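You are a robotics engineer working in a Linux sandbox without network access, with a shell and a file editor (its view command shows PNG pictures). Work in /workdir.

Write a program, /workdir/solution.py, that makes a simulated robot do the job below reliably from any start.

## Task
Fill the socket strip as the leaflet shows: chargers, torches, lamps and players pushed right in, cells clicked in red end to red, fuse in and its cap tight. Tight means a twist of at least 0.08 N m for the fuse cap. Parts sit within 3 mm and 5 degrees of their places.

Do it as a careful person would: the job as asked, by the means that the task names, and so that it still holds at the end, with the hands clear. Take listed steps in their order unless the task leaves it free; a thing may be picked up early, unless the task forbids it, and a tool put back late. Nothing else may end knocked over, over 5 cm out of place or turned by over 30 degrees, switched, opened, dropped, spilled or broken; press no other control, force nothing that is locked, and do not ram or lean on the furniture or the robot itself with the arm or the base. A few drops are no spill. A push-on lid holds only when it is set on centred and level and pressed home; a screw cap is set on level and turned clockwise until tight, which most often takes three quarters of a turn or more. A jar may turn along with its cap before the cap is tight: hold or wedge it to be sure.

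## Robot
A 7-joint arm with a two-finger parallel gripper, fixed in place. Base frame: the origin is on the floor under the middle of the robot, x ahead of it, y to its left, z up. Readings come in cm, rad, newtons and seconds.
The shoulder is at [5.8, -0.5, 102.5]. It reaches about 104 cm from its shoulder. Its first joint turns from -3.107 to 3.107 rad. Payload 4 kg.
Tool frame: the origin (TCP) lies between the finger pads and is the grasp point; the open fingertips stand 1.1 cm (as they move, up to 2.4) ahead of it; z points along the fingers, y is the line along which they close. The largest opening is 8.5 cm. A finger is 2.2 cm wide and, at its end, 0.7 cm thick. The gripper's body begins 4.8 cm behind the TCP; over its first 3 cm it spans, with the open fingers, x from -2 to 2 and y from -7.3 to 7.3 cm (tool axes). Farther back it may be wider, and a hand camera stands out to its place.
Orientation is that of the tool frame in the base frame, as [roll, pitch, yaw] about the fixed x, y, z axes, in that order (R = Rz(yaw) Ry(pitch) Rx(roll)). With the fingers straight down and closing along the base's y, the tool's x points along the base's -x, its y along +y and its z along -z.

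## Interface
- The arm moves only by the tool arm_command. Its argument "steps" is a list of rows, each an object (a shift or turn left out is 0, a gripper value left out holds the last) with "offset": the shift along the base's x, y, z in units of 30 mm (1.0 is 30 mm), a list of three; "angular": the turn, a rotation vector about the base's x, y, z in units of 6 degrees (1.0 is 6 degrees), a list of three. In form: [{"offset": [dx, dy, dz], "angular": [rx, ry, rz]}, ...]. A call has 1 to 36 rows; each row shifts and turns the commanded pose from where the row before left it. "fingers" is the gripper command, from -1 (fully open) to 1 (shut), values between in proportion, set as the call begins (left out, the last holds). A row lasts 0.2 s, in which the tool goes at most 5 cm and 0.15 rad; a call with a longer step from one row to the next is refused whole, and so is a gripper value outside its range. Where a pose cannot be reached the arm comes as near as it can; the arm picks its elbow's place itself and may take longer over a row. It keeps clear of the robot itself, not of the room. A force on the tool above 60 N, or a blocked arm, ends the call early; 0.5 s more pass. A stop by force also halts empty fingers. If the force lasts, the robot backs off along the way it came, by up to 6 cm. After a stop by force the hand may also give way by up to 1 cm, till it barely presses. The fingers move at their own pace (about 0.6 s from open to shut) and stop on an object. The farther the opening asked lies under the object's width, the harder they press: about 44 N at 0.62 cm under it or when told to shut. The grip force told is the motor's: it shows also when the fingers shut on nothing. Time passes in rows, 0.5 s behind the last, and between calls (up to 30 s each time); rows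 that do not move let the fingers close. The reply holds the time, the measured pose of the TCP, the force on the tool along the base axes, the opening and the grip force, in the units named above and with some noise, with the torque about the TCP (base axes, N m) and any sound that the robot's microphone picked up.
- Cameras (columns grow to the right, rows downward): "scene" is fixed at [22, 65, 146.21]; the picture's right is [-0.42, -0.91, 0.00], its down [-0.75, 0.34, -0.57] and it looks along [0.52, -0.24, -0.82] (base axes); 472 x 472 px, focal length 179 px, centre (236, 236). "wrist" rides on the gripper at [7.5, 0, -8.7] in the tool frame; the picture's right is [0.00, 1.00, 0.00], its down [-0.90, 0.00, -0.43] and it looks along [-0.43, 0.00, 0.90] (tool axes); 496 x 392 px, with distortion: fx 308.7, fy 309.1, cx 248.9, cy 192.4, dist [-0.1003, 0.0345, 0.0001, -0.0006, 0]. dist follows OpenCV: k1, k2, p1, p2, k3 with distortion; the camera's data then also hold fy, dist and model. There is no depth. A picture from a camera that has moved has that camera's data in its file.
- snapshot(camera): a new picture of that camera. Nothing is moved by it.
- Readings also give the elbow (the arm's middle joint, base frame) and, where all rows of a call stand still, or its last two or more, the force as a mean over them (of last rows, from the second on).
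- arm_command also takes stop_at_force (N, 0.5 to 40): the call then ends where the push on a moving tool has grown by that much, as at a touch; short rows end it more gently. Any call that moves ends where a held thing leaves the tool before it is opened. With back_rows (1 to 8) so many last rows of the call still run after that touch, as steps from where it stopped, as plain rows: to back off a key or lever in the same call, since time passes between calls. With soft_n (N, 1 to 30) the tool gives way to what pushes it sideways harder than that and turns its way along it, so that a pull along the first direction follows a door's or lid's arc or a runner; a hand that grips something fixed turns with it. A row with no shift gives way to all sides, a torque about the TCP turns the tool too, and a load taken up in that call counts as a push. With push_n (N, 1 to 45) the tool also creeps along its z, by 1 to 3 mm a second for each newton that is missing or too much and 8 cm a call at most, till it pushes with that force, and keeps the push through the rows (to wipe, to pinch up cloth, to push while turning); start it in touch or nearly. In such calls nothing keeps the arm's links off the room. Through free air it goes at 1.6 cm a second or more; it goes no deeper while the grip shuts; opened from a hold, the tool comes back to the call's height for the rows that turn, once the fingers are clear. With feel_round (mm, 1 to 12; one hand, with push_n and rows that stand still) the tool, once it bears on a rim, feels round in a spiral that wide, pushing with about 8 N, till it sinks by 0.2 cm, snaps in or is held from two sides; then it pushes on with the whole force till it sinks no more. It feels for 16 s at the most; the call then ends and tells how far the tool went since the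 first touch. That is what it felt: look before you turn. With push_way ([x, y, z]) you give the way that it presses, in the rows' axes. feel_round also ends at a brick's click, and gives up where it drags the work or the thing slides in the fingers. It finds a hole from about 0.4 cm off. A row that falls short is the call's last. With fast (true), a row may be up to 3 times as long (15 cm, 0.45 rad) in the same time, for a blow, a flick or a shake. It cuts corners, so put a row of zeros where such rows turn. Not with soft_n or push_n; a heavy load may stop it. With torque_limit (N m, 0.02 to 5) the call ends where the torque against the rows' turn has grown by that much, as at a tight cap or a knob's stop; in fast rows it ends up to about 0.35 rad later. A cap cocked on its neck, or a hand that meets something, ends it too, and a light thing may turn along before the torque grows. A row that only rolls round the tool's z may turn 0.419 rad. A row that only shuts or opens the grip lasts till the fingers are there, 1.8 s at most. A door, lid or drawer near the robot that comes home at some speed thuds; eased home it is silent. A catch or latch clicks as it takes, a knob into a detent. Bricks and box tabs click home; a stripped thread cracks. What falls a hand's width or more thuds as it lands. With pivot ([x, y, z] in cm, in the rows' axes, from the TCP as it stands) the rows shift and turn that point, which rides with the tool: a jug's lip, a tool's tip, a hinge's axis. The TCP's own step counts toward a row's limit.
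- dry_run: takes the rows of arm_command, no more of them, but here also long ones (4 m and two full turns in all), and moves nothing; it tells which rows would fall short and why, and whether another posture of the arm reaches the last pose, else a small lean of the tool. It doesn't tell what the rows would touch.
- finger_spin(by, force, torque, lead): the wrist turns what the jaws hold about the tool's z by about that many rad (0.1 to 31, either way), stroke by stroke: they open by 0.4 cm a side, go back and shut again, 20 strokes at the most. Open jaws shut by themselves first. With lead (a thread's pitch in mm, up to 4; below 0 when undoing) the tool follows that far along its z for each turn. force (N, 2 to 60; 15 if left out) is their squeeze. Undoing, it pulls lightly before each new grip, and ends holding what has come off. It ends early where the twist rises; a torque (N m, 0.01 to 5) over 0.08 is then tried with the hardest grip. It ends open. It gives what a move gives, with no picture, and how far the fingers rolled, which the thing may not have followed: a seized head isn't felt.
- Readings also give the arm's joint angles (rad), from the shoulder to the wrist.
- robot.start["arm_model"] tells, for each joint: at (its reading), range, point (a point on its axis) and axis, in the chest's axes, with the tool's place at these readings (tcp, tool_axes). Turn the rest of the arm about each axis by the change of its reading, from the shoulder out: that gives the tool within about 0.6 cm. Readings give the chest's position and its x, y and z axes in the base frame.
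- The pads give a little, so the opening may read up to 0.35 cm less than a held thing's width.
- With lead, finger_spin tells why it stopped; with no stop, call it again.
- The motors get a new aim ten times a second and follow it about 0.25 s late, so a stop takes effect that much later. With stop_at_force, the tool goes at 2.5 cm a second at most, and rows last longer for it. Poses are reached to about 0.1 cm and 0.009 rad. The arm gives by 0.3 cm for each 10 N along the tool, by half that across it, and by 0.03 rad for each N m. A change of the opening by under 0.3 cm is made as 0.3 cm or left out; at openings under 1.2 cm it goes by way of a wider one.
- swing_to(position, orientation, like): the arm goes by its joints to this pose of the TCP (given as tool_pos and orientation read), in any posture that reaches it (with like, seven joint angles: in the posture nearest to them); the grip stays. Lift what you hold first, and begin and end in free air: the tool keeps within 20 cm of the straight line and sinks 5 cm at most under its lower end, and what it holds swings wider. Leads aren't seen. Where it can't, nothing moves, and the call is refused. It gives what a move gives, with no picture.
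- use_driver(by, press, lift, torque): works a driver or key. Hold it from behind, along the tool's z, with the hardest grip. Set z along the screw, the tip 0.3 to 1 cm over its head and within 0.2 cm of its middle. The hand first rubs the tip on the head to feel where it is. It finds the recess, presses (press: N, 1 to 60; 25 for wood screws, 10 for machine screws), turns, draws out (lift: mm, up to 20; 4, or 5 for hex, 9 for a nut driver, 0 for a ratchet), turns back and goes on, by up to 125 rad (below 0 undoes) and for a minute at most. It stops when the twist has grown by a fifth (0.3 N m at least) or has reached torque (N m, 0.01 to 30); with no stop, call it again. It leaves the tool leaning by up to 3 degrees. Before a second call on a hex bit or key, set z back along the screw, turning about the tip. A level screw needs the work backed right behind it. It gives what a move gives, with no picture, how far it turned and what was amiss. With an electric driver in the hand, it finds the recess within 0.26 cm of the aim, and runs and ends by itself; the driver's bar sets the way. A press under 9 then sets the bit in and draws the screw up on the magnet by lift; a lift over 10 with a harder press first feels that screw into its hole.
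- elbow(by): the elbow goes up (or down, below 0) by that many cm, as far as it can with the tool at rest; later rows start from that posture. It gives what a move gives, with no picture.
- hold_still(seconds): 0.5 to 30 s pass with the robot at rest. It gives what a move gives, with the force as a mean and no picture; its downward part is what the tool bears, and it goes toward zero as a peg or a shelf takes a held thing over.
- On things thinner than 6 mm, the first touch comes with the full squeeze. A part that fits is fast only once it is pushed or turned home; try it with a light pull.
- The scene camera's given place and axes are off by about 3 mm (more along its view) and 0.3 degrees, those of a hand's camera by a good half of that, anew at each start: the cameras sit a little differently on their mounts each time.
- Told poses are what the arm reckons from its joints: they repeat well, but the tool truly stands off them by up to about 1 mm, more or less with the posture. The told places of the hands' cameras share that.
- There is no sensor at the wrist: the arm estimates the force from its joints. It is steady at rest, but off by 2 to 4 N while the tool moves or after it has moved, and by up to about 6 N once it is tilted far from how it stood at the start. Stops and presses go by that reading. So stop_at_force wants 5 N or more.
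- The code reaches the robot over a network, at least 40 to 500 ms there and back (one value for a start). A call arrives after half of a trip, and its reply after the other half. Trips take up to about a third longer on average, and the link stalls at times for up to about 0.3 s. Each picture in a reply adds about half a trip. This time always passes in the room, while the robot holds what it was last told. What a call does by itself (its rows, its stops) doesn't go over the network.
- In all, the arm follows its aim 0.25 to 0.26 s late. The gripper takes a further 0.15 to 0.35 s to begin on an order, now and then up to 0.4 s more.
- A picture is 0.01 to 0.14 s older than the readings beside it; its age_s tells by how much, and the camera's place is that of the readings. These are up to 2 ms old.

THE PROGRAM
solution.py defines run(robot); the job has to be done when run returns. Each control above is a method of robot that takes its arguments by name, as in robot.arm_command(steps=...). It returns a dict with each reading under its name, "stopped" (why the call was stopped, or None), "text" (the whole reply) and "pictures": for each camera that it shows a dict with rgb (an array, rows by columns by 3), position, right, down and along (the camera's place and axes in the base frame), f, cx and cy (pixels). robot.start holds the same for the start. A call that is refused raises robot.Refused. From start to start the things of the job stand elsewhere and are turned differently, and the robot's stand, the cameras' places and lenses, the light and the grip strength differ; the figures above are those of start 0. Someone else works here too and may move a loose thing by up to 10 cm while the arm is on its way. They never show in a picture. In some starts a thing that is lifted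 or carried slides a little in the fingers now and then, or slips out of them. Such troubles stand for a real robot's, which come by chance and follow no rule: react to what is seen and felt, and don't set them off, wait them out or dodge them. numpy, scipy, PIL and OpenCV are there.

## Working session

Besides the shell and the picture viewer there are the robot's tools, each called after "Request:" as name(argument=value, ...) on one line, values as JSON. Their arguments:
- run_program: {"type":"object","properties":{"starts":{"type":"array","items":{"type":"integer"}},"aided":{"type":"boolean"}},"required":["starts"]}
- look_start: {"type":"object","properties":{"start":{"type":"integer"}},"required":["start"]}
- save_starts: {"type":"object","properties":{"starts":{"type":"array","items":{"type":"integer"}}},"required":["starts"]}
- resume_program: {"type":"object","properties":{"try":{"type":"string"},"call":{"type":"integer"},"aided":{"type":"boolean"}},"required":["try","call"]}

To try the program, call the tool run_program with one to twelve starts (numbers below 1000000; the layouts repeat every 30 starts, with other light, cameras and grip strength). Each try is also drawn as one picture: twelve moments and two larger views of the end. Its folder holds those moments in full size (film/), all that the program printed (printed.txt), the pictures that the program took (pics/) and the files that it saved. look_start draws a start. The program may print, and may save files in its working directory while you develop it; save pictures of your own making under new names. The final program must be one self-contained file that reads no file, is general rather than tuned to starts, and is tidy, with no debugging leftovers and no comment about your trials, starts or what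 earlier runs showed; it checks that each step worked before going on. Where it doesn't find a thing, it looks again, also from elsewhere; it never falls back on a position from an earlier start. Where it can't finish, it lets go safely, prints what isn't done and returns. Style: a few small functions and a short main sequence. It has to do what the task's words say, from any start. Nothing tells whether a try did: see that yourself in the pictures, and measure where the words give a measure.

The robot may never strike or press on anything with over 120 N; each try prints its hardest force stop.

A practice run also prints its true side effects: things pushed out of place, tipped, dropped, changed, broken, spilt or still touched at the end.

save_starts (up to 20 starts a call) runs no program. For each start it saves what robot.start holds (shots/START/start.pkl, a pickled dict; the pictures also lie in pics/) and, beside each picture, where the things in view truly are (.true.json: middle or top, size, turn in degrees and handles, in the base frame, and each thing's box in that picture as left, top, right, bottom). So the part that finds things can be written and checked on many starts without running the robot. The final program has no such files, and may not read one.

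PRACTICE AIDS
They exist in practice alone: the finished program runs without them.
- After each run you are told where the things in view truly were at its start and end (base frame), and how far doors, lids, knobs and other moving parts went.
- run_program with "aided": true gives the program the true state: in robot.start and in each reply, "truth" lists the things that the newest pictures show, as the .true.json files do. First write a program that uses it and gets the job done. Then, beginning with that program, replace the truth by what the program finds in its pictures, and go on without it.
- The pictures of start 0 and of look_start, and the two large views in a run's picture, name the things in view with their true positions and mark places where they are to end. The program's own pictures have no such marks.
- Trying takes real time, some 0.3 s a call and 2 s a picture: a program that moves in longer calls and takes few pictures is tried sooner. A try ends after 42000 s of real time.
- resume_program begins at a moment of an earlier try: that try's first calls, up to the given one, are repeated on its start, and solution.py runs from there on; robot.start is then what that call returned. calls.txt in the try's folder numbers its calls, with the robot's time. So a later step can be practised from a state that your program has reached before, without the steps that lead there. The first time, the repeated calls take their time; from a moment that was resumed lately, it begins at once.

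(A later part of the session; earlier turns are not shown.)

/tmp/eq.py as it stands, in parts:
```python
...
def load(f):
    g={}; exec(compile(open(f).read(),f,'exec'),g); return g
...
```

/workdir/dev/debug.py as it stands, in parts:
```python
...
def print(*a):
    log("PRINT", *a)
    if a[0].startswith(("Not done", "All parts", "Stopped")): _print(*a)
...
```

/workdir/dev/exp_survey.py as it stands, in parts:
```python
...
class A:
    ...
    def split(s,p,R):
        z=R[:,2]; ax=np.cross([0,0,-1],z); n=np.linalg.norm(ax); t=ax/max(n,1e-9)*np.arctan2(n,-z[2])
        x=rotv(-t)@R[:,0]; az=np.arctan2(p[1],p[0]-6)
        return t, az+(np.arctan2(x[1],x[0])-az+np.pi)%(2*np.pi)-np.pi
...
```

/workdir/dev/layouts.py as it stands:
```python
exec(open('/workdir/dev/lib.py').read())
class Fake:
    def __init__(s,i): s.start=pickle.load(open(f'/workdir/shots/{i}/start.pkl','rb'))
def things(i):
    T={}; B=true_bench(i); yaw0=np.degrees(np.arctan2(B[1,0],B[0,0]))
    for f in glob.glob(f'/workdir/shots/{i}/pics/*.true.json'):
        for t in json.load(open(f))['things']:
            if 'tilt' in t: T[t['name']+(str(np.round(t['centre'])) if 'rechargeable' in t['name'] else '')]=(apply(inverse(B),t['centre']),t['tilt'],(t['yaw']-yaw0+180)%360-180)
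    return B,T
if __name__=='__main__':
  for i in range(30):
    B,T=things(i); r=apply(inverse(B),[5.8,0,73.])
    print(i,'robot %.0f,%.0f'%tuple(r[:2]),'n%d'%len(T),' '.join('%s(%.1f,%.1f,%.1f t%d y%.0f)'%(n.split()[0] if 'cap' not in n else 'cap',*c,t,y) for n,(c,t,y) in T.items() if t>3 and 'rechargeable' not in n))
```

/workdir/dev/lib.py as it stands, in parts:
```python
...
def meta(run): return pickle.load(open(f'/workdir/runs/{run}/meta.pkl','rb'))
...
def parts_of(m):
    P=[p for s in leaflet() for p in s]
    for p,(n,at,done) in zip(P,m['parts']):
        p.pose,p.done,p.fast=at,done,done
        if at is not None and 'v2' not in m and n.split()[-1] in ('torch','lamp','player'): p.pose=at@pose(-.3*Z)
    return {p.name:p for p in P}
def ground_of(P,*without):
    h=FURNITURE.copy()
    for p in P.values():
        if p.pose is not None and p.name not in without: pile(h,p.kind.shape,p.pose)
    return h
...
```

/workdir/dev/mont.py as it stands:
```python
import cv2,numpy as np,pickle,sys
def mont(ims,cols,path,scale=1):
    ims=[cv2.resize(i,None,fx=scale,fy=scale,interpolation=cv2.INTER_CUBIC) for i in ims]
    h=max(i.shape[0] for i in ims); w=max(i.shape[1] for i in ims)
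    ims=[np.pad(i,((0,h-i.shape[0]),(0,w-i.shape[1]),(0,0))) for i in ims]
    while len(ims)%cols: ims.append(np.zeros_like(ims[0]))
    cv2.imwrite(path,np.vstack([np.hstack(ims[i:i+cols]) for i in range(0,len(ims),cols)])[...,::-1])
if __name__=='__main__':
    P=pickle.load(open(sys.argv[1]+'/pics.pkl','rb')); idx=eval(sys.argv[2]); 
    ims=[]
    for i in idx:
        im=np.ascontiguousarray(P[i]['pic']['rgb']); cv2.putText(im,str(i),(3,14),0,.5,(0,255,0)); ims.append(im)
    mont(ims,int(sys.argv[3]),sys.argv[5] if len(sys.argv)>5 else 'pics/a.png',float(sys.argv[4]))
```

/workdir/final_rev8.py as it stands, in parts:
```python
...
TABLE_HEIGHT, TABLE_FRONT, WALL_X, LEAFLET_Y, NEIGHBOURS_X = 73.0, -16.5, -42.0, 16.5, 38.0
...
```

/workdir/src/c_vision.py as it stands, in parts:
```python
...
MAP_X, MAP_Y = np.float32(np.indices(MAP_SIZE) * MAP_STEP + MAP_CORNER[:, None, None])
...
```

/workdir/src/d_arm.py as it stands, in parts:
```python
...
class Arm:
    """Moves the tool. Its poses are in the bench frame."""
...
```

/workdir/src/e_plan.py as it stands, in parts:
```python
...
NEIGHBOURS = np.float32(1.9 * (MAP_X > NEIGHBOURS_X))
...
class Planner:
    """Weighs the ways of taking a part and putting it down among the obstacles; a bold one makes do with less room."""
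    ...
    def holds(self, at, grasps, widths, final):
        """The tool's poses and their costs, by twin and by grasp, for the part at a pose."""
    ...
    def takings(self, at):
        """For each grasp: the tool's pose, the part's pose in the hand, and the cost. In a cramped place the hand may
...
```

```bash
cd /workdir && cat dev/lib.py dev/debug.py dev/pv.py
```

```text
import sys,glob,pickle,time,json
sys.path.insert(0,'/workdir/dev')
for f in sorted(glob.glob('/workdir/src/*.py')): exec(compile(open(f).read(),f,'exec'))
from mont import mont
np.set_printoptions(precision=2,suppress=True,linewidth=170)
def true_bench(i):
    T=json.load(open(f'/workdir/shots/{i%30}/pics/000_scene.true.json'))
    return T
def bench_of(things):
    ref={'pink':-3.6,'blue':-8.6,'orange':-18.6,'green':-28.6}
    for t in things:
        c=t['name'].split()[0]
        if c in ref and t['tilt']==0: return pose(t['centre'][:2]+[73])@spun(Z,t['yaw'])@pose([-ref[c],8.5,0])
def true_bench(i): return bench_of(json.load(open(f'/workdir/shots/{i%30}/pics/000_scene.true.json'))['things'])
def start_offset(i):
    s=pickle.load(open(f'/workdir/shots/{i}/start.pkl','rb'))
    tool=pose(s['tool_pos'],Rotation.from_euler('xyz',s['orientation']).as_matrix())
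    return s['pictures']['wrist']['position']-(tool@CAMERA)[:3,3]
def load7(i):
    P=pickle.load(open(f'/workdir/runs/007_start{i}/pics.pkl','rb')); off=start_offset(i); V=[]
    for p in P:
        v=View(p['pic']); v.pose=v.told=pose(-off)@v.told; v.cover(fingers(8.5),v.told@inverse(CAMERA),6); V.append(v)
    return P,V
def tw(e): return np.concatenate([e[:3,3],np.degrees(turn_vector(e[:3,:3]))])
def draw(view,items,scale=2,centre=None,half=60):
    im=np.uint8(view.rgb.clip(0,255)); x0=y0=0
    if centre is not None:
        c=view.project(np.array(centre,float)); x0,y0=int(c[0])-half,int(c[1])-half
        im=cv2.warpAffine(im,np.float32([[1,0,-x0],[0,1,-y0]]),(2*half,2*half))
    im=cv2.resize(im,None,fx=scale,fy=scale,interpolation=cv2.INTER_CUBIC)
    for shape,at in items:
        if at is None: continue
        pts=shape.outline(apply(inverse(at),view.pose[:3,3]))[0]
        for p in (view.project(apply(at,pts))-[x0,y0]+.5)*scale-.5:
            if abs(p).max()<5000: cv2.circle(im,(int(p[0]*8),int(p[1]*8)),6,(0,255,0),-1,cv2.LINE_AA,3)
    return im
def truth_of(P):
    T={}
    for p in P[:5]:
        B=pose(p['o']+[0,0,73],p['B'])
        for t in p['truth']:
            n=t['name']; k='cell' if 'rechargeable' in n else 'cap' if 'cap' in n else n.split()[0]
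            c=apply(inverse(B),t['centre']); L=T.setdefault(k,[])
            L[:]=[x for x in L if k=='cell' and np.linalg.norm(x[0]-c)>1]+[(c,t['tilt'],(t['yaw']-np.degrees(np.arctan2(B[1,0],B[0,0]))+180)%360-180)]
    return T
def cal7(i):
    P,V=load7(i); b,m,white=pickle.load(open('/workdir/dev/cal7.pkl','rb'))[i]
    for v in V:
        v.cover(Shape(WRIST.solids[0]),v.told@inverse(CAMERA),6); v.balance(white); v.pose=inverse(b)@v.told@m
    return P,V
import os
def meta(run): return pickle.load(open(f'/workdir/runs/{run}/meta.pkl','rb'))
def view_of(run,n,M=None):
    M=M or meta(run); m=M[n]; fs=sorted(glob.glob(f'/workdir/runs/{run}/pics/*_wrist.png'),key=lambda f:int(os.path.basename(f).split('_')[0]))
    f=fs[n+len(fs)-len(M)]; pic=json.load(open(f[:-3]+'json')); pic['rgb']=cv2.imread(f)[...,::-1]; v=View(pic); v.pose,v.tool,v.told=m['pose'],m['tool'],m['told']
    v=v.without([apply(v.tool,q) for s in (fingers(round(m['width'],1)),PALM) for _,q in s.solids],4)
    v.balance(m['white']); return v
def parts_of(m):
    P=[p for s in leaflet() for p in s]
    for p,(n,at,done) in zip(P,m['parts']):
        p.pose,p.done,p.fast=at,done,done
        if at is not None and 'v2' not in m and n.split()[-1] in ('torch','lamp','player'): p.pose=at@pose(-.3*Z)
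    return {p.name:p for p in P}
def ground_of(P,*without):
    h=FURNITURE.copy()
    for p in P.values():
        if p.pose is not None and p.name not in without: pile(h,p.kind.shape,p.pose)
    return h
def truth_at(m,key):
    t=[t for t in m['truth'] if key in t['name']][0]; return apply(inverse(m['bench']),t['centre']),t['tilt'],(t['yaw']-np.degrees(np.arctan2(m['bench'][1,0],m['bench'][0,0]))+180)%360-180


# ================= development logging (not part of the final program)
import pickle, time, traceback
np.set_printoptions(precision=2, suppress=True, linewidth=200)
LOG = open("log.txt", "w"); META = []; TRUTH = {}; STATE = {}
_print = print
def log(*a):
    c = STATE.get("cell"); t = c.arm.reply.get("time_s", 0) if c else 0
    _print("%4.0f" % t, *a, file=LOG); LOG.flush()
def print(*a):
    log("PRINT", *a)
    if a[0].startswith(("Not done", "All parts", "Stopped")): _print(*a)
def tw(e): return np.concatenate([e[:3, 3], np.degrees(turn_vector(e[:3, :3]))])
def describe(at):
    return "%s lean %.0f slant %.0f yaw %.0f" % (at[:3, 3], angle(at[:3, 2], -Z), 90 - angle(at[:3, 1], Z), np.degrees(np.arctan2(at[1, 0], at[0, 0])))
def true_err(c, part, at):
    if at is None: return ""
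    mid = apply(at, part.kind.shape.middle); key = "rechargeable" if part.name.startswith("cell") else "fuse cap" if part.name == "fuse cap" else part.name.split()[0]
    T = [t for t in TRUTH.get("last") or [] if (t["name"] == "fuse" if part.name == "fuse" else t["name"].startswith(key))]
    s = "at %s tilt %.0f" % (mid, angle(at[:3, 2], Z))
    if not T: return s
    t = min(T, key=lambda t: np.linalg.norm(apply(inverse(c.arm.bench), t["centre"]) - mid))
    return s + " err %s true tilt %d" % (mid - apply(inverse(c.arm.bench), t["centre"]), t["tilt"])
class Spy:
    def __init__(s, robot): s.robot, s.start, s.Refused, s.n = robot, robot.start, robot.Refused, 0
    def __getattr__(s, name):
        def call(**kw):
            r = getattr(s.robot, name)(**kw); s.n += 1
            if r.get("truth") is not None:
                TRUTH["last"] = r["truth"] + [t for t in TRUTH.get("last") or [] if t["name"] not in [u["name"] for u in r["truth"]]]
            known = ('stopped','text','time_s','tool_pos','orientation','ft_force','ft_torque','width','finger_force','joint angles','elbow','pictures','truth','chest position','chest axes',"joints allow a turn about the tool's z of",'mean force','stops so far')
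            more = {k: v for k, v in r.items() if k not in known and 'stopped' not in k}
            if name != "snapshot" and (r["stopped"] and "stop_at_force" not in kw or more or "push_n" in kw or name == "elbow"):
                log("      #%d" % s.n, name, "z %.2f" % (r["tool_pos"][2] - STATE["cell"].arm.bench[2, 3]), "F", r["ft_force"], "Tz", r["ft_torque"][2], "w", r["width"], (r["stopped"] or "")[:70], str(more or "").replace("the tool went since the first touch", "went")[:330])
            return r
        return call
def wrap(cls, name, after=None, before=None):
    if not hasattr(cls, name): return
    old = getattr(cls, name)
    def new(self, *a, **k):
        memo = before(self, *a, **k) if before else None; t = time.process_time()
        r = old(self, *a, **k); STATE["cpu"] = time.process_time() - t
        if after: after(self, r, memo, *a, **k)
        return r
    setattr(cls, name, new)
def saw(c, v, memo, *a):
    META.append(dict(v2=1, call=c.robot.n, pose=v.pose, tool=v.tool, told=v.told, width=c.arm.width, white=c.white, bench=c.arm.bench, mount=c.mount, truth=TRUTH.get("last"),
                     parts=[(p.name, p.pose, p.done) for p in c.parts], shift=c.camera_shift, held=c.held and c.held.name, in_hand=c.in_hand)); v.number = len(META) - 1
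    pickle.dump(META, open("meta.pkl", "wb"))
wrap(Workcell, "__init__", lambda c, r, m, *a: STATE.update(cell=c))
wrap(Workcell, "look", saw)
wrap(Workcell, "calibrate", lambda c, r, m, *a: log("bench", tw(c.arm.bench), "mount", tw(c.mount), "white", c.white))
_locate = locate
def locate(*a):
    r = _locate(*a); STATE["score"] = r[0]; return r
_agreement = agreement
def agreement(*a, **k):
    r = STATE["agree"] = _agreement(*a, **k); return r
wrap(Workcell, "find", lambda c, r, m, part, views, enough: log("  find" if len(views) == 2 else "  glimpse", part.name, "%.2f" % STATE["score"], true_err(c, part, part.pose), "views", [v.number for v in views][-2:]))
wrap(Workcell, "in_view", lambda c, r, m, part: log("  in_view %.2f" % STATE["agree"][0], part.name, true_err(c, part, part.pose), "view", len(META) - 1))
wrap(Workcell, "advance", None, lambda c, part: log("== FIT", part.name, "#%d" % c.robot.n, "view", len(META) - 1))
wrap(Workcell, "press_home", None, lambda c, part: log("  PRESS HOME", part.name, part.fast, tw(inverse(pose(part.place[:3, 3])) @ part.pose @ inverse(pose(rotation=part.place[:3, :3])))))
wrap(Workcell, "confirm", lambda c, r, m, part: log("  confirmed", part.name, true_err(c, part, part.place)))
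wrap(Workcell, "make_room", None, lambda c, part: log("  MAKE ROOM"))
wrap(Planner, "shove", lambda p, r, m, *a: log("  SHOVE", describe(r[0]), "by", (r[1] - r[0])[:3, 3], "%.1fs" % STATE["cpu"]))
wrap(Workcell, "survey", None, lambda c: log("== SURVEY #%d" % c.robot.n))
wrap(Arm, "swing", lambda a, r, m, goal: log("  swing", r, describe(goal), m, "->", a.reply["joint angles"]), lambda a, goal: a.reply["joint angles"])
wrap(Arm, "tap", lambda a, r, m, touch: log("      tap", touch[:2, 3], "z %.2f" % r, "F", a.reply["ft_force"][2]))
wrap(Arm, "lower", lambda a, r, m, goal, g: log("      lower", r, "off", (a.tool - goal)[:3, 3], "%.1f" % swing_angle(a.tool, goal), "F", a.reply["ft_force"][2], "J", np.array(a.reply["joint angles"])))
_move = Arm.move
def move(a, goal, step=2.5, **o):
    r = _move(a, goal, step, **o)
    if step == 0.17: STATE.setdefault("press", []).append("%.2f/%.0f" % (a.tool[2, 3], a.reply["ft_force"][2]))
    return r
Arm.move = move
wrap(Arm, "press", lambda a, r, m, *f: log("      press", " ".join(STATE.pop("press", [])), "end %.2f/%.0f" % (a.tool[2, 3], a.reply["ft_force"][2]), a.heard))
def hold_note(c, r, m):
    s = STATE["agree"]
    log("  hold %.2f best %.2f at %.1f" % (s[:5].max(), s.max(), s.argmax() * 0.1 - 0.2), "SLID" if r else "", "w", c.arm.width, true_err(c, c.held, META[-1]["tool"] @ c.in_hand), "view", len(META) - 1)
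wrap(Workcell, "see_hold", hold_note, lambda c: c.in_hand)
wrap(Planner, "first_move", lambda p, r, m, at, goal, *a: log("  plan", describe(r[0][0]), "w", r[0][2], "askew %.0f" % (0 if p.kind.twins is ROUND else swing_angle(r[0][0] @ r[0][1], at)), "-> goal" if np.allclose(r[1], goal) else "-> %s" % tw(r[1]), "%.1fs" % STATE["cpu"]))
wrap(Workcell, "carry", lambda c, r, m, *a: log("  put", describe(r)))
_run = run
def run(robot):
    try: _run(Spy(robot))
    except Exception: log(traceback.format_exc()); raise
    log("END cpu %.0f" % time.process_time(), "setbacks", {p.name: p.setbacks for p in STATE["cell"].parts if p.setbacks})
def restored(robot, run_dir, view):
    m = pickle.load(open("/workdir/runs/%s/meta.pkl" % run_dir, "rb"))[view]; steps = leaflet()
    start = dict(robot.start); s0 = pickle.load(open("/workdir/shots/%d/start.pkl" % (int(run_dir.split("start")[1]) % 30), "rb"))
    spy = Spy(robot); spy.start = {**s0, **start, "pictures": s0["pictures"]}
    c = Workcell(spy, [p for s in steps for p in s]); c.arm.bench, c.mount, c.white, c.unknown_height = m["bench"], m["mount"], m["white"], 0
    c.camera_shift = m.get("shift", pose(-(s0["pictures"]["wrist"]["position"] - (pose(s0["tool_pos"], Rotation.from_euler("xyz", s0["orientation"]).as_matrix()) @ CAMERA)[:3, 3])))
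    for p, (n, at, done) in zip(c.parts, m["parts"]):
        p.pose, p.done, p.home = at, done, at
        if done: p.pose = p.place = min((g for g, _ in p.goals), key=lambda g: abs(g - at).sum()); p.fast = True
        if n == m["held"] and not done and not c.held: c.held, c.in_hand, c.held_width, c.sag = p, m["in_hand"], round(m["width"], 1), 0
    return c, steps
def say(c, tag=""):
    r = c.arm.reply; _print(tag, c.arm.tool[:3, 3], "F", r["ft_force"], "T", r["ft_torque"], "w", r["width"], r.get("heard", ""), (r["stopped"] or "")[:60])

def part_named(c, name): return next(p for p in c.parts if p.name == name)
def force(c):
    c.arm.reply = c.robot.hold_still(seconds=0.6); return c.arm.bench[:3, :3].T @ c.arm.reply["ft_force"]
wrap(Workcell, "clear_away", None, lambda c, part, spot: log("  CLEAR AWAY", part.name, spot))
# pv.py RUN "views" part [half] : crops round a part with its believed outline (pose taken from the NEXT view's meta with +1)
exec(open('/workdir/dev/lib.py').read())
run,ns,name=sys.argv[1],eval(sys.argv[2]),sys.argv[3]; M=meta(run); half=int(sys.argv[4]) if len(sys.argv)>4 else 90; ims=[]
for n in ns:
    v=view_of(run,n,M); m=M[n]; p=parts_of(M[min(max(ns)+1,len(M)-1)] if len(sys.argv)>5 else m)[name]
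    at=m['tool']@m['in_hand'] if m['held']==name else p.pose
    im=draw(v,[(p.kind.shape,at)],2,apply(at,p.kind.shape.middle),half); cv2.putText(im,str(n),(3,14),0,.5,(0,255,0)); ims.append(im)
mont(ims,4,'pics/a.png')
```

```bash
cd /workdir && cat runs/043_start130/printed.txt | head -60; grep -n "cell 1" runs/043_start130/log.txt | head -80
```

```text
Not done: cell 1.
17:  61   glimpse cell 1 0.94 at [ 9.33 -6.19  1.86] tilt 90 views [13, 14]
129: 642 == FIT cell 1 #331 view 65
130: 649   find cell 1 0.90 at [ 9.35 -6.22  1.83] tilt 90 views [66, 67]
132: 657   in_view 0.66 cell 1 at [ 9.35 -6.22  1.83] tilt 90 view 68
136: 666 PRINT cell 1: it left the fingers
137: 666 PRINT cell 1: it slipped out of the fingers
149: 698   glimpse cell 1 0.91 at [ 9.31 -6.27  1.89] tilt 90 views [76, 77]
179: 827   glimpse cell 1 0.92 at [ 9.31 -6.25  1.86] tilt 90 views [95, 96]
190: 871 == FIT cell 1 #453 view 100
198: 897   glimpse cell 1 0.92 at [ 9.3  -6.25  1.83] tilt 90 views [107, 108]
202: 919   find cell 1 0.83 at [ 9.35 -6.27  1.83] tilt 90 views [109, 110]
204: 925   in_view 0.65 cell 1 at [ 9.35 -6.27  1.83] tilt 90 view 111
207: 933 PRINT cell 1: it left the fingers
216: 965   glimpse cell 1 0.93 at [ 9.36 -6.25  1.89] tilt 90 views [118, 119]
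245:1085 == FIT cell 1 #567 view 133
246:1092   find cell 1 0.91 at [ 9.38 -6.3   1.84] tilt 90 views [134, 135]
250:1118 == FIT cell 1 #580 view 135
251:1126   find cell 1 0.80 at [10.23 -7.36  1.74] tilt 83 views [136, 137]
255:1149 == FIT cell 1 #594 view 137
256:1156   find cell 1 0.93 at [10.17 -7.09  1.79] tilt 82 views [138, 139]
260:1180 == FIT cell 1 #608 view 139
261:1186   find cell 1 0.88 at [ 9.2  -6.31  1.85] tilt 90 views [140, 141]
265:1212 == FIT cell 1 #621 view 141
266:1217   find cell 1 0.91 at [ 8.74 -6.34  1.85] tilt 89 views [142, 143]
270:1242 == FIT cell 1 #634 view 143
271:1249   find cell 1 0.80 at [ 9.53 -6.51  1.84] tilt 81 views [144, 145]
275:1270 == FIT cell 1 #647 view 145
276:1276   find cell 1 0.80 at [10.32 -6.47  1.84] tilt 81 views [146, 147]
280:1298 == FIT cell 1 #659 view 147
281:1304   find cell 1 0.94 at [ 9.58 -7.28  1.76] tilt 83 views [148, 149]
285:1326 == FIT cell 1 #671 view 149
286:1334   find cell 1 0.80 at [ 8.97 -6.58  1.84] tilt 81 views [150, 151]
290:1358 == FIT cell 1 #685 view 151
291:1366   find cell 1 0.93 at [ 8.85 -7.26  1.77] tilt 83 views [152, 153]
295:1390 == FIT cell 1 #699 view 153
296:1396   find cell 1 0.91 at [ 8.49 -6.94  1.79] tilt 82 views [154, 155]
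300:1419 == FIT cell 1 #711 view 155
301:1424   find cell 1 0.92 at [10.29 -7.19  1.75] tilt 83 views [156, 157]
461:2045 PRINT Not done: cell 1.
462:2045 END cpu 271 setbacks {'cell 1': 14, 'cell 3': 1, 'cell 4': 1}
```

```bash
cd /workdir && sed -n 125,305p runs/043_start130/log.txt | cut -c1-220; python dev/pv.py 043_start130 "[109,110,118,119,134,135,136,137]" "cell 1" 90 1
```

```text
 630       #323 arm_command z 6.76 F [-15.5, -8.3, 31.0] Tz 0.17 w 5.2  {'heard': 'snap'}
 633       press 7.20/6 7.20/12 7.20/18 7.20/24 7.19/30 6.76/31 end 6.76/2 snap
 642   find grey charger 1.04 at [19.47  9.53  4.65] tilt 0 views [64, 65]
 642   confirmed grey charger at [19.44  9.5   4.65] tilt 0
 642 == FIT cell 1 #331 view 65
 649   find cell 1 0.90 at [ 9.35 -6.22  1.83] tilt 90 views [66, 67]
 649   plan [ 9.34 -6.22  4.08] lean 0 slant 0 yaw -0 w 1.4 askew 0 -> goal 0.3s
 657   in_view 0.66 cell 1 at [ 9.35 -6.22  1.83] tilt 90 view 68
 663       lower True off [ 0.02 -0.02  0.05] 0.3 F 0.8 J [ 0.74  0.92  0.32  1.39 -0.32  0.89 -1.13]
 665   hold 0.46 best 0.47 at 0.3  w 1.4 at [ 9.35 -6.26  3.75] tilt 90 view 69
 665       #345 arm_command z 6.07 F [-0.7, 0.2, -0.1] Tz -0.03 w 0.0 stopped in row 1: the held thing left the tool; the commanded pose is  
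 666 PRINT cell 1: it left the fingers
 666 PRINT cell 1: it slipped out of the fingers
 671 == FIT cell 2 #348 view 69
 671 == SURVEY #348
 698   glimpse green lamp 0.76 at [-28.61  -8.53   4.74] tilt 0 views [76, 77]
 698   glimpse orange lamp 0.67 at [-18.61  -8.5    4.74] tilt 0 views [76, 77]
 698   glimpse red torch 0.85 at [-16.1  -15.55   0.6 ] tilt 90 views [76, 77]
 698   glimpse yellow torch 0.77 at [-23.05  -4.45   0.8 ] tilt 85 views [76, 77]
 698   glimpse blue player 0.67 at [-8.63 -8.51  3.92] tilt 0 views [76, 77]
 698   glimpse pink player 0.76 at [-3.61 -8.51  3.95] tilt 0 views [76, 77]
 698   glimpse cell 2 0.89 at [17.23 -6.26  1.86] tilt 90 views [76, 77]
 698   glimpse cell 3 0.86 at [ 17.82 -10.6    1.87] tilt 90 views [76, 77]
 698   glimpse cell 4 0.84 at [ 10.48 -10.73   1.86] tilt 89 views [76, 77]
 698   glimpse cell 1 0.91 at [ 9.31 -6.27  1.89] tilt 90 views [76, 77]
 719   find cell 2 0.80 at [17.29 -6.24  1.86] tilt 90 views [78, 79]
 719   plan [17.6  -6.25  4.11] lean 0 slant 0 yaw -1 w 1.4 askew 0 -> goal 0.2s
 725   in_view 0.67 cell 2 at [17.29 -6.24  1.86] tilt 90 view 80
 732       lower True off [ 0.04  0.02 -0.02] 0.4 F 0.4 J [ 0.65  0.98  0.45  1.28 -0.45  0.98 -0.93]
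 734   hold 0.45 best 0.45 at -0.1  w 1.4 at [17.23 -6.23  3.89] tilt 90 view 81
 744   hold 0.47 best 0.47 at -0.1  w 1.4 at [-5.33 11.   10.45] tilt 90 view 82
 744   put [-5.68 10.42  9.63] lean 15 slant 15 yaw 180
 749       lower False off [-0.    0.05  0.49] 0.1 F 1.4 J [ 0.73  1.01 -0.25  0.97  0.28  0.92  1.38]
 750       #388 arm_command z 9.60 F [-0.5, -0.3, 5.6] Tz -0.27 w 1.4  {'heard': 'snap'}
 752       press 10.02/6 9.60/6 end 9.60/1 snap
 768   find cell 2 1.14 at [-5.3  11.01  7.43] tilt 90 views [83, 84]
 768   confirmed cell 2 at [-5.32 11.    7.47] tilt 90
 768 == FIT cell 3 #398 view 84
 779   find cell 3 0.87 at [ 17.83 -10.62   1.86] tilt 90 views [85, 86]
 779   plan [ 17.82 -10.62   4.11] lean 0 slant 0 yaw 0 w 1.4 askew 0 -> goal 0.3s
 785   in_view 0.63 cell 3 at [ 17.83 -10.62   1.86] tilt 90 view 87
 790       lower True off [0.04 0.03 0.01] 0.1 F 0.6 J [ 0.63  0.9   0.42  1.46 -0.43  0.87 -0.86]
 793   hold 0.49 best 0.49 at -0.2  w 1.4 at [ 17.79 -10.58   3.9 ] tilt 90 view 88
 793       #413 arm_command z 8.11 F [-0.5, 0.6, 1.1] Tz 0.02 w 0.0 stopped in row 5: the held thing left the tool; the commanded pose is  
 795 PRINT cell 3: it left the fingers
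 795 PRINT cell 3: it slipped out of the fingers
 799 == FIT cell 4 #416 view 88
 799 == SURVEY #416
 827   glimpse green lamp 0.76 at [-28.62  -8.53   4.74] tilt 0 views [95, 96]
 827   glimpse orange lamp 0.65 at [-18.62  -8.5    4.74] tilt 0 views [95, 96]
 827   glimpse red torch 0.85 at [-16.09 -15.56   0.6 ] tilt 90 views [95, 96]
 827   glimpse yellow torch 0.77 at [-23.05  -4.45   0.8 ] tilt 85 views [95, 96]
 827   glimpse blue player 0.69 at [-8.63 -8.52  3.92] tilt 0 views [95, 96]
 827   glimpse pink player 0.78 at [-3.61 -8.51  3.97] tilt 0 views [95, 96]
 827   glimpse cell 1 0.92 at [ 9.31 -6.25  1.86] tilt 90 views [95, 96]
 827   glimpse cell 4 0.86 at [ 10.48 -10.71   1.86] tilt 89 views [95, 96]
 827   glimpse cell 3 0.88 at [13.9  -8.4   1.46] tilt 90 views [95, 96]
 847   find cell 4 0.82 at [ 10.54 -10.73   1.86] tilt 89 views [97, 98]
 847   plan [ 10.46 -10.73   4.25] lean 9 slant 0 yaw 178 w 1.4 askew 0 -> goal 0.2s
 853   in_view 0.71 cell 4 at [ 10.54 -10.73   1.86] tilt 89 view 99
 859       lower True off [-0.01 -0.02  0.04] 0.2 F 1.2 J [ 0.56  0.83 -0.09  1.58  0.35  0.74  1.43]
 862   hold 0.59 best 0.59 at 0.0  w 1.4 at [ 10.55 -10.72   3.81] tilt 89 view 100
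 865       #450 arm_command z 9.47 F [0.1, -0.7, 1.4] Tz -0.21 w 0.0 stopped in row 4: the held thing left the tool; the commanded pose is  
 866 PRINT cell 4: it left the fingers
 866 PRINT cell 4: it slipped out of the fingers
 871 == FIT cell 1 #453 view 100
 871 == SURVEY #453
 897   glimpse green lamp 0.74 at [-28.62  -8.5    4.73] tilt 0 views [107, 108]
 897   glimpse orange lamp 0.67 at [-18.64  -8.49   4.73] tilt 0 views [107, 108]
 897   glimpse red torch 0.85 at [-16.11 -15.55   0.6 ] tilt 90 views [107, 108]
 897   glimpse yellow torch 0.74 at [-23.05  -4.42   0.8 ] tilt 85 views [107, 108]
 897   glimpse blue player 0.65 at [-8.63 -8.51  3.92] tilt 0 views [107, 108]
 897   glimpse pink player 0.74 at [-3.62 -8.5   3.96] tilt 0 views [107, 108]
 897   glimpse cell 1 0.92 at [ 9.3  -6.25  1.83] tilt 90 views [107, 108]
 897   glimpse cell 3 0.85 at [13.91 -8.42  1.46] tilt 90 views [107, 108]
 897   glimpse cell 4 0.88 at [ 0.4  -6.72  0.71] tilt 90 views [107, 108]
 917       #475 elbow z 9.68 F [-0.7, -1.5, 1.2] Tz 0.22 w 8.52  {'out of reach, approached as far as the arm can': 'row 1'}
 919   find cell 1 0.83 at [ 9.35 -6.27  1.83] tilt 90 views [109, 110]
 919   plan [ 9.34 -6.27  4.21] lean 0 slant 0 yaw -0 w 1.4 askew 0 -> goal 0.2s
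 925   in_view 0.65 cell 1 at [ 9.35 -6.27  1.83] tilt 90 view 111
 931       lower True off [-0.02  0.02  0.04] 0.2 F 1.6 J [ 0.78  0.92  0.39  1.39 -0.39  0.91 -1.08]
 931       #484 arm_command z 4.98 F [0.5, -0.5, 0.6] Tz 0.02 w 0.0 stopped in row 1: the held thing left the tool; the commanded pose is  
 933 PRINT cell 1: it left the fingers
 937 == FIT cell 3 #487 view 111
 937 == SURVEY #487
 965   glimpse green lamp 0.78 at [-28.63  -8.53   4.74] tilt 0 views [118, 119]
 965   glimpse orange lamp 0.68 at [-18.62  -8.51   4.73] tilt 0 views [118, 119]
 965   glimpse red torch 0.86 at [-16.09 -15.55   0.6 ] tilt 90 views [118, 119]
 965   glimpse yellow torch 0.77 at [-23.05  -4.44   0.8 ] tilt 85 views [118, 119]
 965   glimpse blue player 0.67 at [-8.63 -8.51  3.92] tilt 0 views [118, 119]
 965   glimpse pink player 0.77 at [-3.64 -8.5   3.94] tilt 0 views [118, 119]
 965   glimpse cell 1 0.93 at [ 9.36 -6.25  1.89] tilt 90 views [118, 119]
 965   glimpse cell 3 0.86 at [13.9  -8.42  1.46] tilt 90 views [118, 119]
 965   glimpse cell 4 0.88 at [ 0.42 -6.72  0.71] tilt 90 views [118, 119]
 984   find cell 3 0.81 at [13.93 -8.46  1.46] tilt 90 views [120, 121]
 984   plan [13.92 -8.46  3.71] lean 0 slant 0 yaw 1 w 1.4 askew 0 -> goal 0.2s
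 988   in_view 0.65 cell 3 at [13.93 -8.46  1.46] tilt 90 view 122
 993       lower True off [ 0.    0.01 -0.05] 0.1 F 1.8 J [ 0.73  0.93  0.46  1.44 -0.48  0.89 -0.9 ]
 996   hold 0.45 best 0.45 at -0.1  w 1.4 at [13.92 -8.4   4.43] tilt 90 view 123
1001   hold 0.48 best 0.48 at -0.1  w 1.4 at [-5.3   7.99 10.36] tilt 90 view 124
1001   put [-5.32  8.    9.69] lean 0 slant 0 yaw -0
1007       lower False off [0.   0.05 0.48] 0.3 F 0.3 J [ 0.94  1.18  0.5   0.57 -0.46  1.45 -1.46]
1008       #525 arm_command z 9.67 F [-2.8, -3.1, 7.3] Tz 0.11 w 1.4  {'heard': 'snap'}
1010       press 10.17/7 9.67/7 end 9.67/1 snap
1026   find cell 3 1.15 at [-5.31  8.06  7.44] tilt 90 views [125, 126]
1026   confirmed cell 3 at [-5.32  8.    7.47] tilt 90
1026 == FIT cell 4 #535 view 126
1035       #540 elbow z 8.57 F [0.5, -0.1, 0.5] Tz -0.28 w 8.52  {'out of reach, approached as far as the arm can': 'row 1'}
1038   find cell 4 0.82 at [ 0.46 -6.77  0.7 ] tilt 90 views [127, 128]
1038   plan [ 1.09 -7.1   2.99] lean 10 slant 0 yaw 152 w 1.4 askew 0 -> goal 0.8s
1046   in_view 0.74 cell 4 at [ 0.46 -6.77  0.7 ] tilt 90 view 129
1054       lower True off [ 0.04 -0.04  0.04] 0.5 F 1.4 J [ 0.34  0.93 -0.48  1.54  0.33  0.7   0.99]
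1057   hold 0.58 best 0.58 at 0.1  w 1.4 at [ 0.36 -6.78  4.14] tilt 90 view 130
1065   hold 0.57 best 0.57 at 0.2  w 1.4 at [11.07  7.94 10.49] tilt 90 view 131
1065   put [10.32  8.    9.84] lean 10 slant 0 yaw 0
1071       lower False off [-0.03  0.02  0.52] 0.2 F -0.5 J [ 0.73  1.19  0.29  0.52 -0.1   1.42 -1.4 ]
1072       #559 arm_command z 9.97 F [-2.9, -2.1, 7.4] Tz 0.13 w 1.4  {'heard': 'snap'}
1075       press 10.37/4 9.97/7 end 9.97/1 snap
1085   find cell 4 1.13 at [11.1   8.02  7.47] tilt 90 views [132, 133]
1085   confirmed cell 4 at [11.08  8.    7.47] tilt 90
1085 == FIT cell 1 #567 view 133
1092   find cell 1 0.91 at [ 9.38 -6.3   1.84] tilt 90 views [134, 135]
1092   MAKE ROOM
1092   SHOVE [ 6.88 -4.22  4.27] lean 10 slant 0 yaw 90 by [ 2.12 -2.12  0.  ] 3.5s
1111       lower True off [-0.    0.05  0.05] 0.3 F 1.5 J [ 0.49  0.86 -0.18  1.52  0.19  0.61  0.04]
1118 == FIT cell 1 #580 view 135
1126   find cell 1 0.80 at [10.23 -7.36  1.74] tilt 83 views [136, 137]
1126   MAKE ROOM
1126   SHOVE [ 6.51 -6.94  4.25] lean 14 slant 10 yaw 88 by [3. 0. 0.] 1.9s
1143       lower True off [ 0.02 -0.02 -0.07] 0.1 F 1.1 J [ 0.68  0.98 -0.07  1.22  0.27  1.12 -0.1 ]
1149 == FIT cell 1 #594 view 137
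1156   find cell 1 0.93 at [10.17 -7.09  1.79] tilt 82 views [138, 139]
1156   MAKE ROOM
1156   SHOVE [12.52 -9.85  4.22] lean 10 slant 0 yaw 90 by [-2.12  2.12  0.  ] 2.6s
1174       lower True off [ 0.02 -0.02  0.05] 0.2 F 0.7 J [ 0.32  0.8  -0.23  1.69  0.22  0.51  0.14]
1180 == FIT cell 1 #608 view 139
1186   find cell 1 0.88 at [ 9.2  -6.31  1.85] tilt 90 views [140, 141]
1186   MAKE ROOM
1186   SHOVE [11.96 -6.3   4.36] lean 14 slant -10 yaw 47 by [-3.  0.  0.] 3.2s
1206       lower True off [ 0.07 -0.01  0.03] 0.2 F 0.5 J [ 0.31  0.98 -0.18  1.24 -0.1   1.02 -0.35]
1212 == FIT cell 1 #621 view 141
1217   find cell 1 0.91 at [ 8.74 -6.34  1.85] tilt 89 views [142, 143]
1217   MAKE ROOM
1217   SHOVE [ 6.25 -4.27  4.28] lean 10 slant 0 yaw 90 by [ 2.12 -2.12  0.  ] 3.2s
1236       lower True off [-0.   -0.02  0.08] 0.4 F 1.2 J [ 0.47  0.86 -0.23  1.53  0.27  0.61 -0.04]
1242 == FIT cell 1 #634 view 143
1249   find cell 1 0.80 at [ 9.53 -6.51  1.84] tilt 81 views [144, 145]
1249   MAKE ROOM
1249   SHOVE [ 6.59 -6.2   4.43] lean 22 slant 10 yaw 131 by [3. 0. 0.] 2.2s
1264       lower True off [-0.06 -0.01 -0.  ] 0.1 F 0.9 J [ 0.71  1.   -0.2   1.26  0.59  1.13  0.39]
1270 == FIT cell 1 #647 view 145
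1276   find cell 1 0.80 at [10.32 -6.47  1.84] tilt 81 views [146, 147]
1276   MAKE ROOM
1276   SHOVE [12.8  -4.41  4.27] lean 10 slant 0 yaw 90 by [-2.12 -2.12  0.  ] 2.5s
1292       lower True off [-0.02 -0.04 -0.02] 0.4 F 0.9 J [ 0.35  0.89 -0.24  1.48  0.24  0.65  0.11]
1298 == FIT cell 1 #659 view 147
1304   find cell 1 0.94 at [ 9.58 -7.28  1.76] tilt 83 views [148, 149]
1304   MAKE ROOM
1304   SHOVE [12.66 -9.76  4.27] lean 14 slant -10 yaw 47 by [-2.12  2.12  0.  ] 2.2s
1319       lower True off [-0.01  0.05  0.04] 0.1 F 0.4 J [ 0.25  0.93 -0.21  1.37 -0.07  0.95 -0.33]
1326 == FIT cell 1 #671 view 149
1334   find cell 1 0.80 at [ 8.97 -6.58  1.84] tilt 81 views [150, 151]
1334   MAKE ROOM
1334   SHOVE [11.46 -3.67  4.28] lean 10 slant 0 yaw 90 by [-2.12 -2.12  0.  ] 2.3s
1352       lower True off [-0.01  0.07 -0.07] 0.1 F 0.3 J [ 0.48  1.1  -0.21  0.96  0.23  1.28  0.1 ]
1358 == FIT cell 1 #685 view 151
1366   find cell 1 0.93 at [ 8.85 -7.26  1.77] tilt 83 views [152, 153]
1366   MAKE ROOM
1366   SHOVE [11.49 -9.07  4.28] lean 20 slant 0 yaw 90 by [-2.12  2.12  0.  ] 2.4s
1384       lower True off [-0.03  0.03  0.05] 0.4 F 0.9 J [ 0.51  1.11 -0.13  0.97  0.19  1.42  0.13]
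1390 == FIT cell 1 #699 view 153
1396   find cell 1 0.91 at [ 8.49 -6.94  1.79] tilt 82 views [154, 155]
1396   MAKE ROOM
1396   SHOVE [ 6.03 -6.52  4.3 ] lean 14 slant 10 yaw 88 by [3. 0. 0.] 2.4s
1412       lower True off [ 0.02 -0.   -0.  ] 0.1 F 0.4 J [ 0.7   0.99 -0.04  1.2   0.24  1.13 -0.08]
1419 == FIT cell 1 #711 view 155
1424   find cell 1 0.92 at [10.29 -7.19  1.75] tilt 83 views [156, 157]
1424   MAKE ROOM
1424   SHOVE [ 12.69 -10.02   4.18] lean 10 slant 0 yaw 90 by [-2.12  2.12  0.  ] 2.3s
1439       lower True off [0.05 0.01 0.03] 0.2 F 1.7 J [ 0.33  0.79 -0.2   1.69  0.18  0.51  0.17]
1445 == FIT blue player #723 view 157
```

View /workdir/pics/a.png

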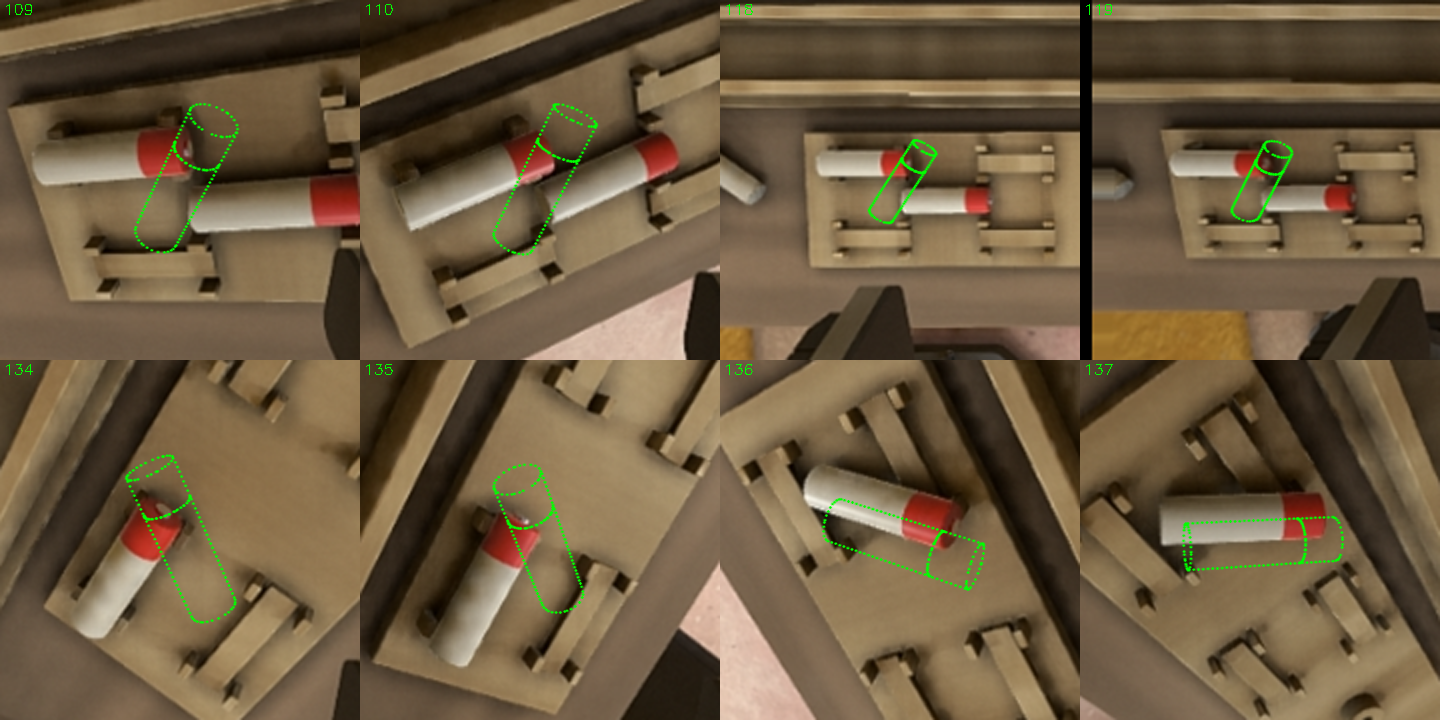

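```bash
cd /workdir && cat dev/ptest.py; cat > dev/t130.py <<'E'
exec(open('/workdir/dev/lib.py').read())
class R: pass
def arm_of(run,m):
    r=R(); r.start=pickle.load(open('/workdir/shots/%d/start.pkl'%(int(run.split('start')[1])%30),'rb')); a=Arm(r); a.bench=m['bench']; return a
run='043_start130'; M=meta(run); m=M[136]; P=parts_of(m); arm=arm_of(run,m)
for p in P.values(): print(p.name,None if p.pose is None else p.middle,p.done)
c=P['cell 1']; h=np.maximum(ground_of(P,'cell 1'),NEIGHBOURS); h=np.maximum(h,2*(MAP_Y-LEAFLET_Y))
for bold in (False,True):
    pl=Planner(arm,c.kind,h,bold); g,w,own=c.kind.grasps
    print(bold,'take',pl.takings(c.pose)[2].min())
    for at,_ in c.goals:
        co=pl.holds(at,g,w,True)[1]; print(at[:3,3],co.min(),(co<np.inf).sum())
E
python dev/t130.py
```

```text
exec(open('/workdir/dev/layouts.py').read().split("if __name__")[0])
from multiprocessing import Pool
def layout(i,flip):
    B,T=things(i); steps=leaflet(); c=Workcell(Fake(i),[p for s in steps for p in s]); c.arm.bench=B; c.unknown_height=0
    T.setdefault('fuse cap',(np.array([28.0,-8.5,1.85]),0,0))
    for p in c.parts:
        k=p.kind; mid=k.shape.middle
        if p.name=='fuse': p.pose=k.seats[0]; continue
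        if p.name.startswith('cell'): p.pose=k.levelled(k.seats[2*int(p.name[-1])-2+flip]); p.home=p.pose; continue
        ce,t,y=next(v for n,v in T.items() if n.startswith('fuse cap' if p.name=='fuse cap' else p.name.split()[0]))
        if 'torch' in p.name and t>45: R=spun(Z,y+180*(1-flip))@spun(Y,t)
        elif t>45: R=spun(Z,y)@spun(X,t*(1-2*flip))
        else: R=spun(Z,y)@spun(X,t*(1-2*flip))
        p.pose=k.levelled(pose(ce)@R@pose(-mid))
    return c,steps
def desc(at): return "l%.0f/s%.0f"%(angle(at[:3,2],-Z),abs(90-angle(at[:3,1],Z)))
def sim(a):
    i,flip,pat=a; c,steps=layout(i,flip); out=[]
    for step in steps:
        for p in sorted(step,key=lambda p:p.toppled()+2*('lamp' in p.name)):
            goal=c.goals(p)[0]; s=''; top=p.toppled() and 'cell' not in p.name
            if re.search(pat,p.name) and (top or not flip):
                for n in range(5):
                    try: (tool,_,w),place=Planner(c.arm,p.kind,c.obstacles(p)).first_move(p.pose,goal,np.zeros)
                    except Setback as e:
                        s+=' NOWAY'; near=sorted([o for o in c.parts if not o.done and o is not p],key=lambda o:np.linalg.norm(o.middle-p.middle))[:3]
                        for k in (1,2,3):
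                            try: Planner(c.arm,p.kind,c.obstacles(p,*near[:k])).first_move(p.pose,goal,np.zeros); s+='(ok without %s)'%[o.name for o in near[:k]]; break
                            except Setback: pass
                        break
                    s+=' %s w%.1f>'%(desc(tool),w)
                    if np.allclose(place,goal): s+='G'; break
                    s+='seat' if p.kind.is_seat(place) else 'tab(%.0f,%.0f)'%tuple(place[:2,3]); p.pose=p.kind.levelled(place)
                if top or s.count('>')>1 or 'NO' in s: out.append(p.name.split()[0 if p.name!='fuse cap' else 1]+':'+s)
            p.pose,p.place,p.done=goal,goal,True
    return '%d%s '%(i,'ab'[flip])+' | '.join(out)
import re
if __name__=='__main__':
    ids=eval(sys.argv[2]) if len(sys.argv)>2 else range(30)
    with Pool(2) as pl:
        for r in pl.imap(sim,[(i,f,sys.argv[1]) for i in ids for f in eval(sys.argv[3] if len(sys.argv)>3 else '(0,1)')]): print(r,flush=True)
fuse [-22.33   9.5    4.4 ] True
fuse cap [-22.33   9.5    5.08] True
black charger [-13.36   9.5    4.65] True
teal charger [-5.23  9.5   4.85] True
white charger [3.04 9.5  4.65] True
purple charger [11.17  9.5   4.85] True
grey charger [19.44  9.5   4.65] True
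cell 1 [10.68 -7.63  1.95] False
cell 2 [-5.32 11.    7.47] True
cell 3 [-5.32  8.    7.47] True
cell 4 [11.08  8.    7.47] True
blue player [-8.63 -8.51  3.92] False
red torch [-16.09 -15.55   0.6 ] False
green lamp [-28.63  -8.53   4.74] False
pink player [-3.64 -8.5   3.94] False
orange lamp [-18.62  -8.51   4.73] False
yellow torch [-23.05  -4.44   0.8 ] False
False take 1.0556288412971904
[-5.33  8.    7.47] inf 0
[-5.33 11.    7.47] inf 0
[11.07  8.    7.47] inf 0
[11.07 11.    7.47] inf 0
True take 0.056305236102069334
[-5.33  8.    7.47] inf 0
[-5.33 11.    7.47] inf 0
[11.07  8.    7.47] inf 0
[11.07 11.    7.47] inf 0
```

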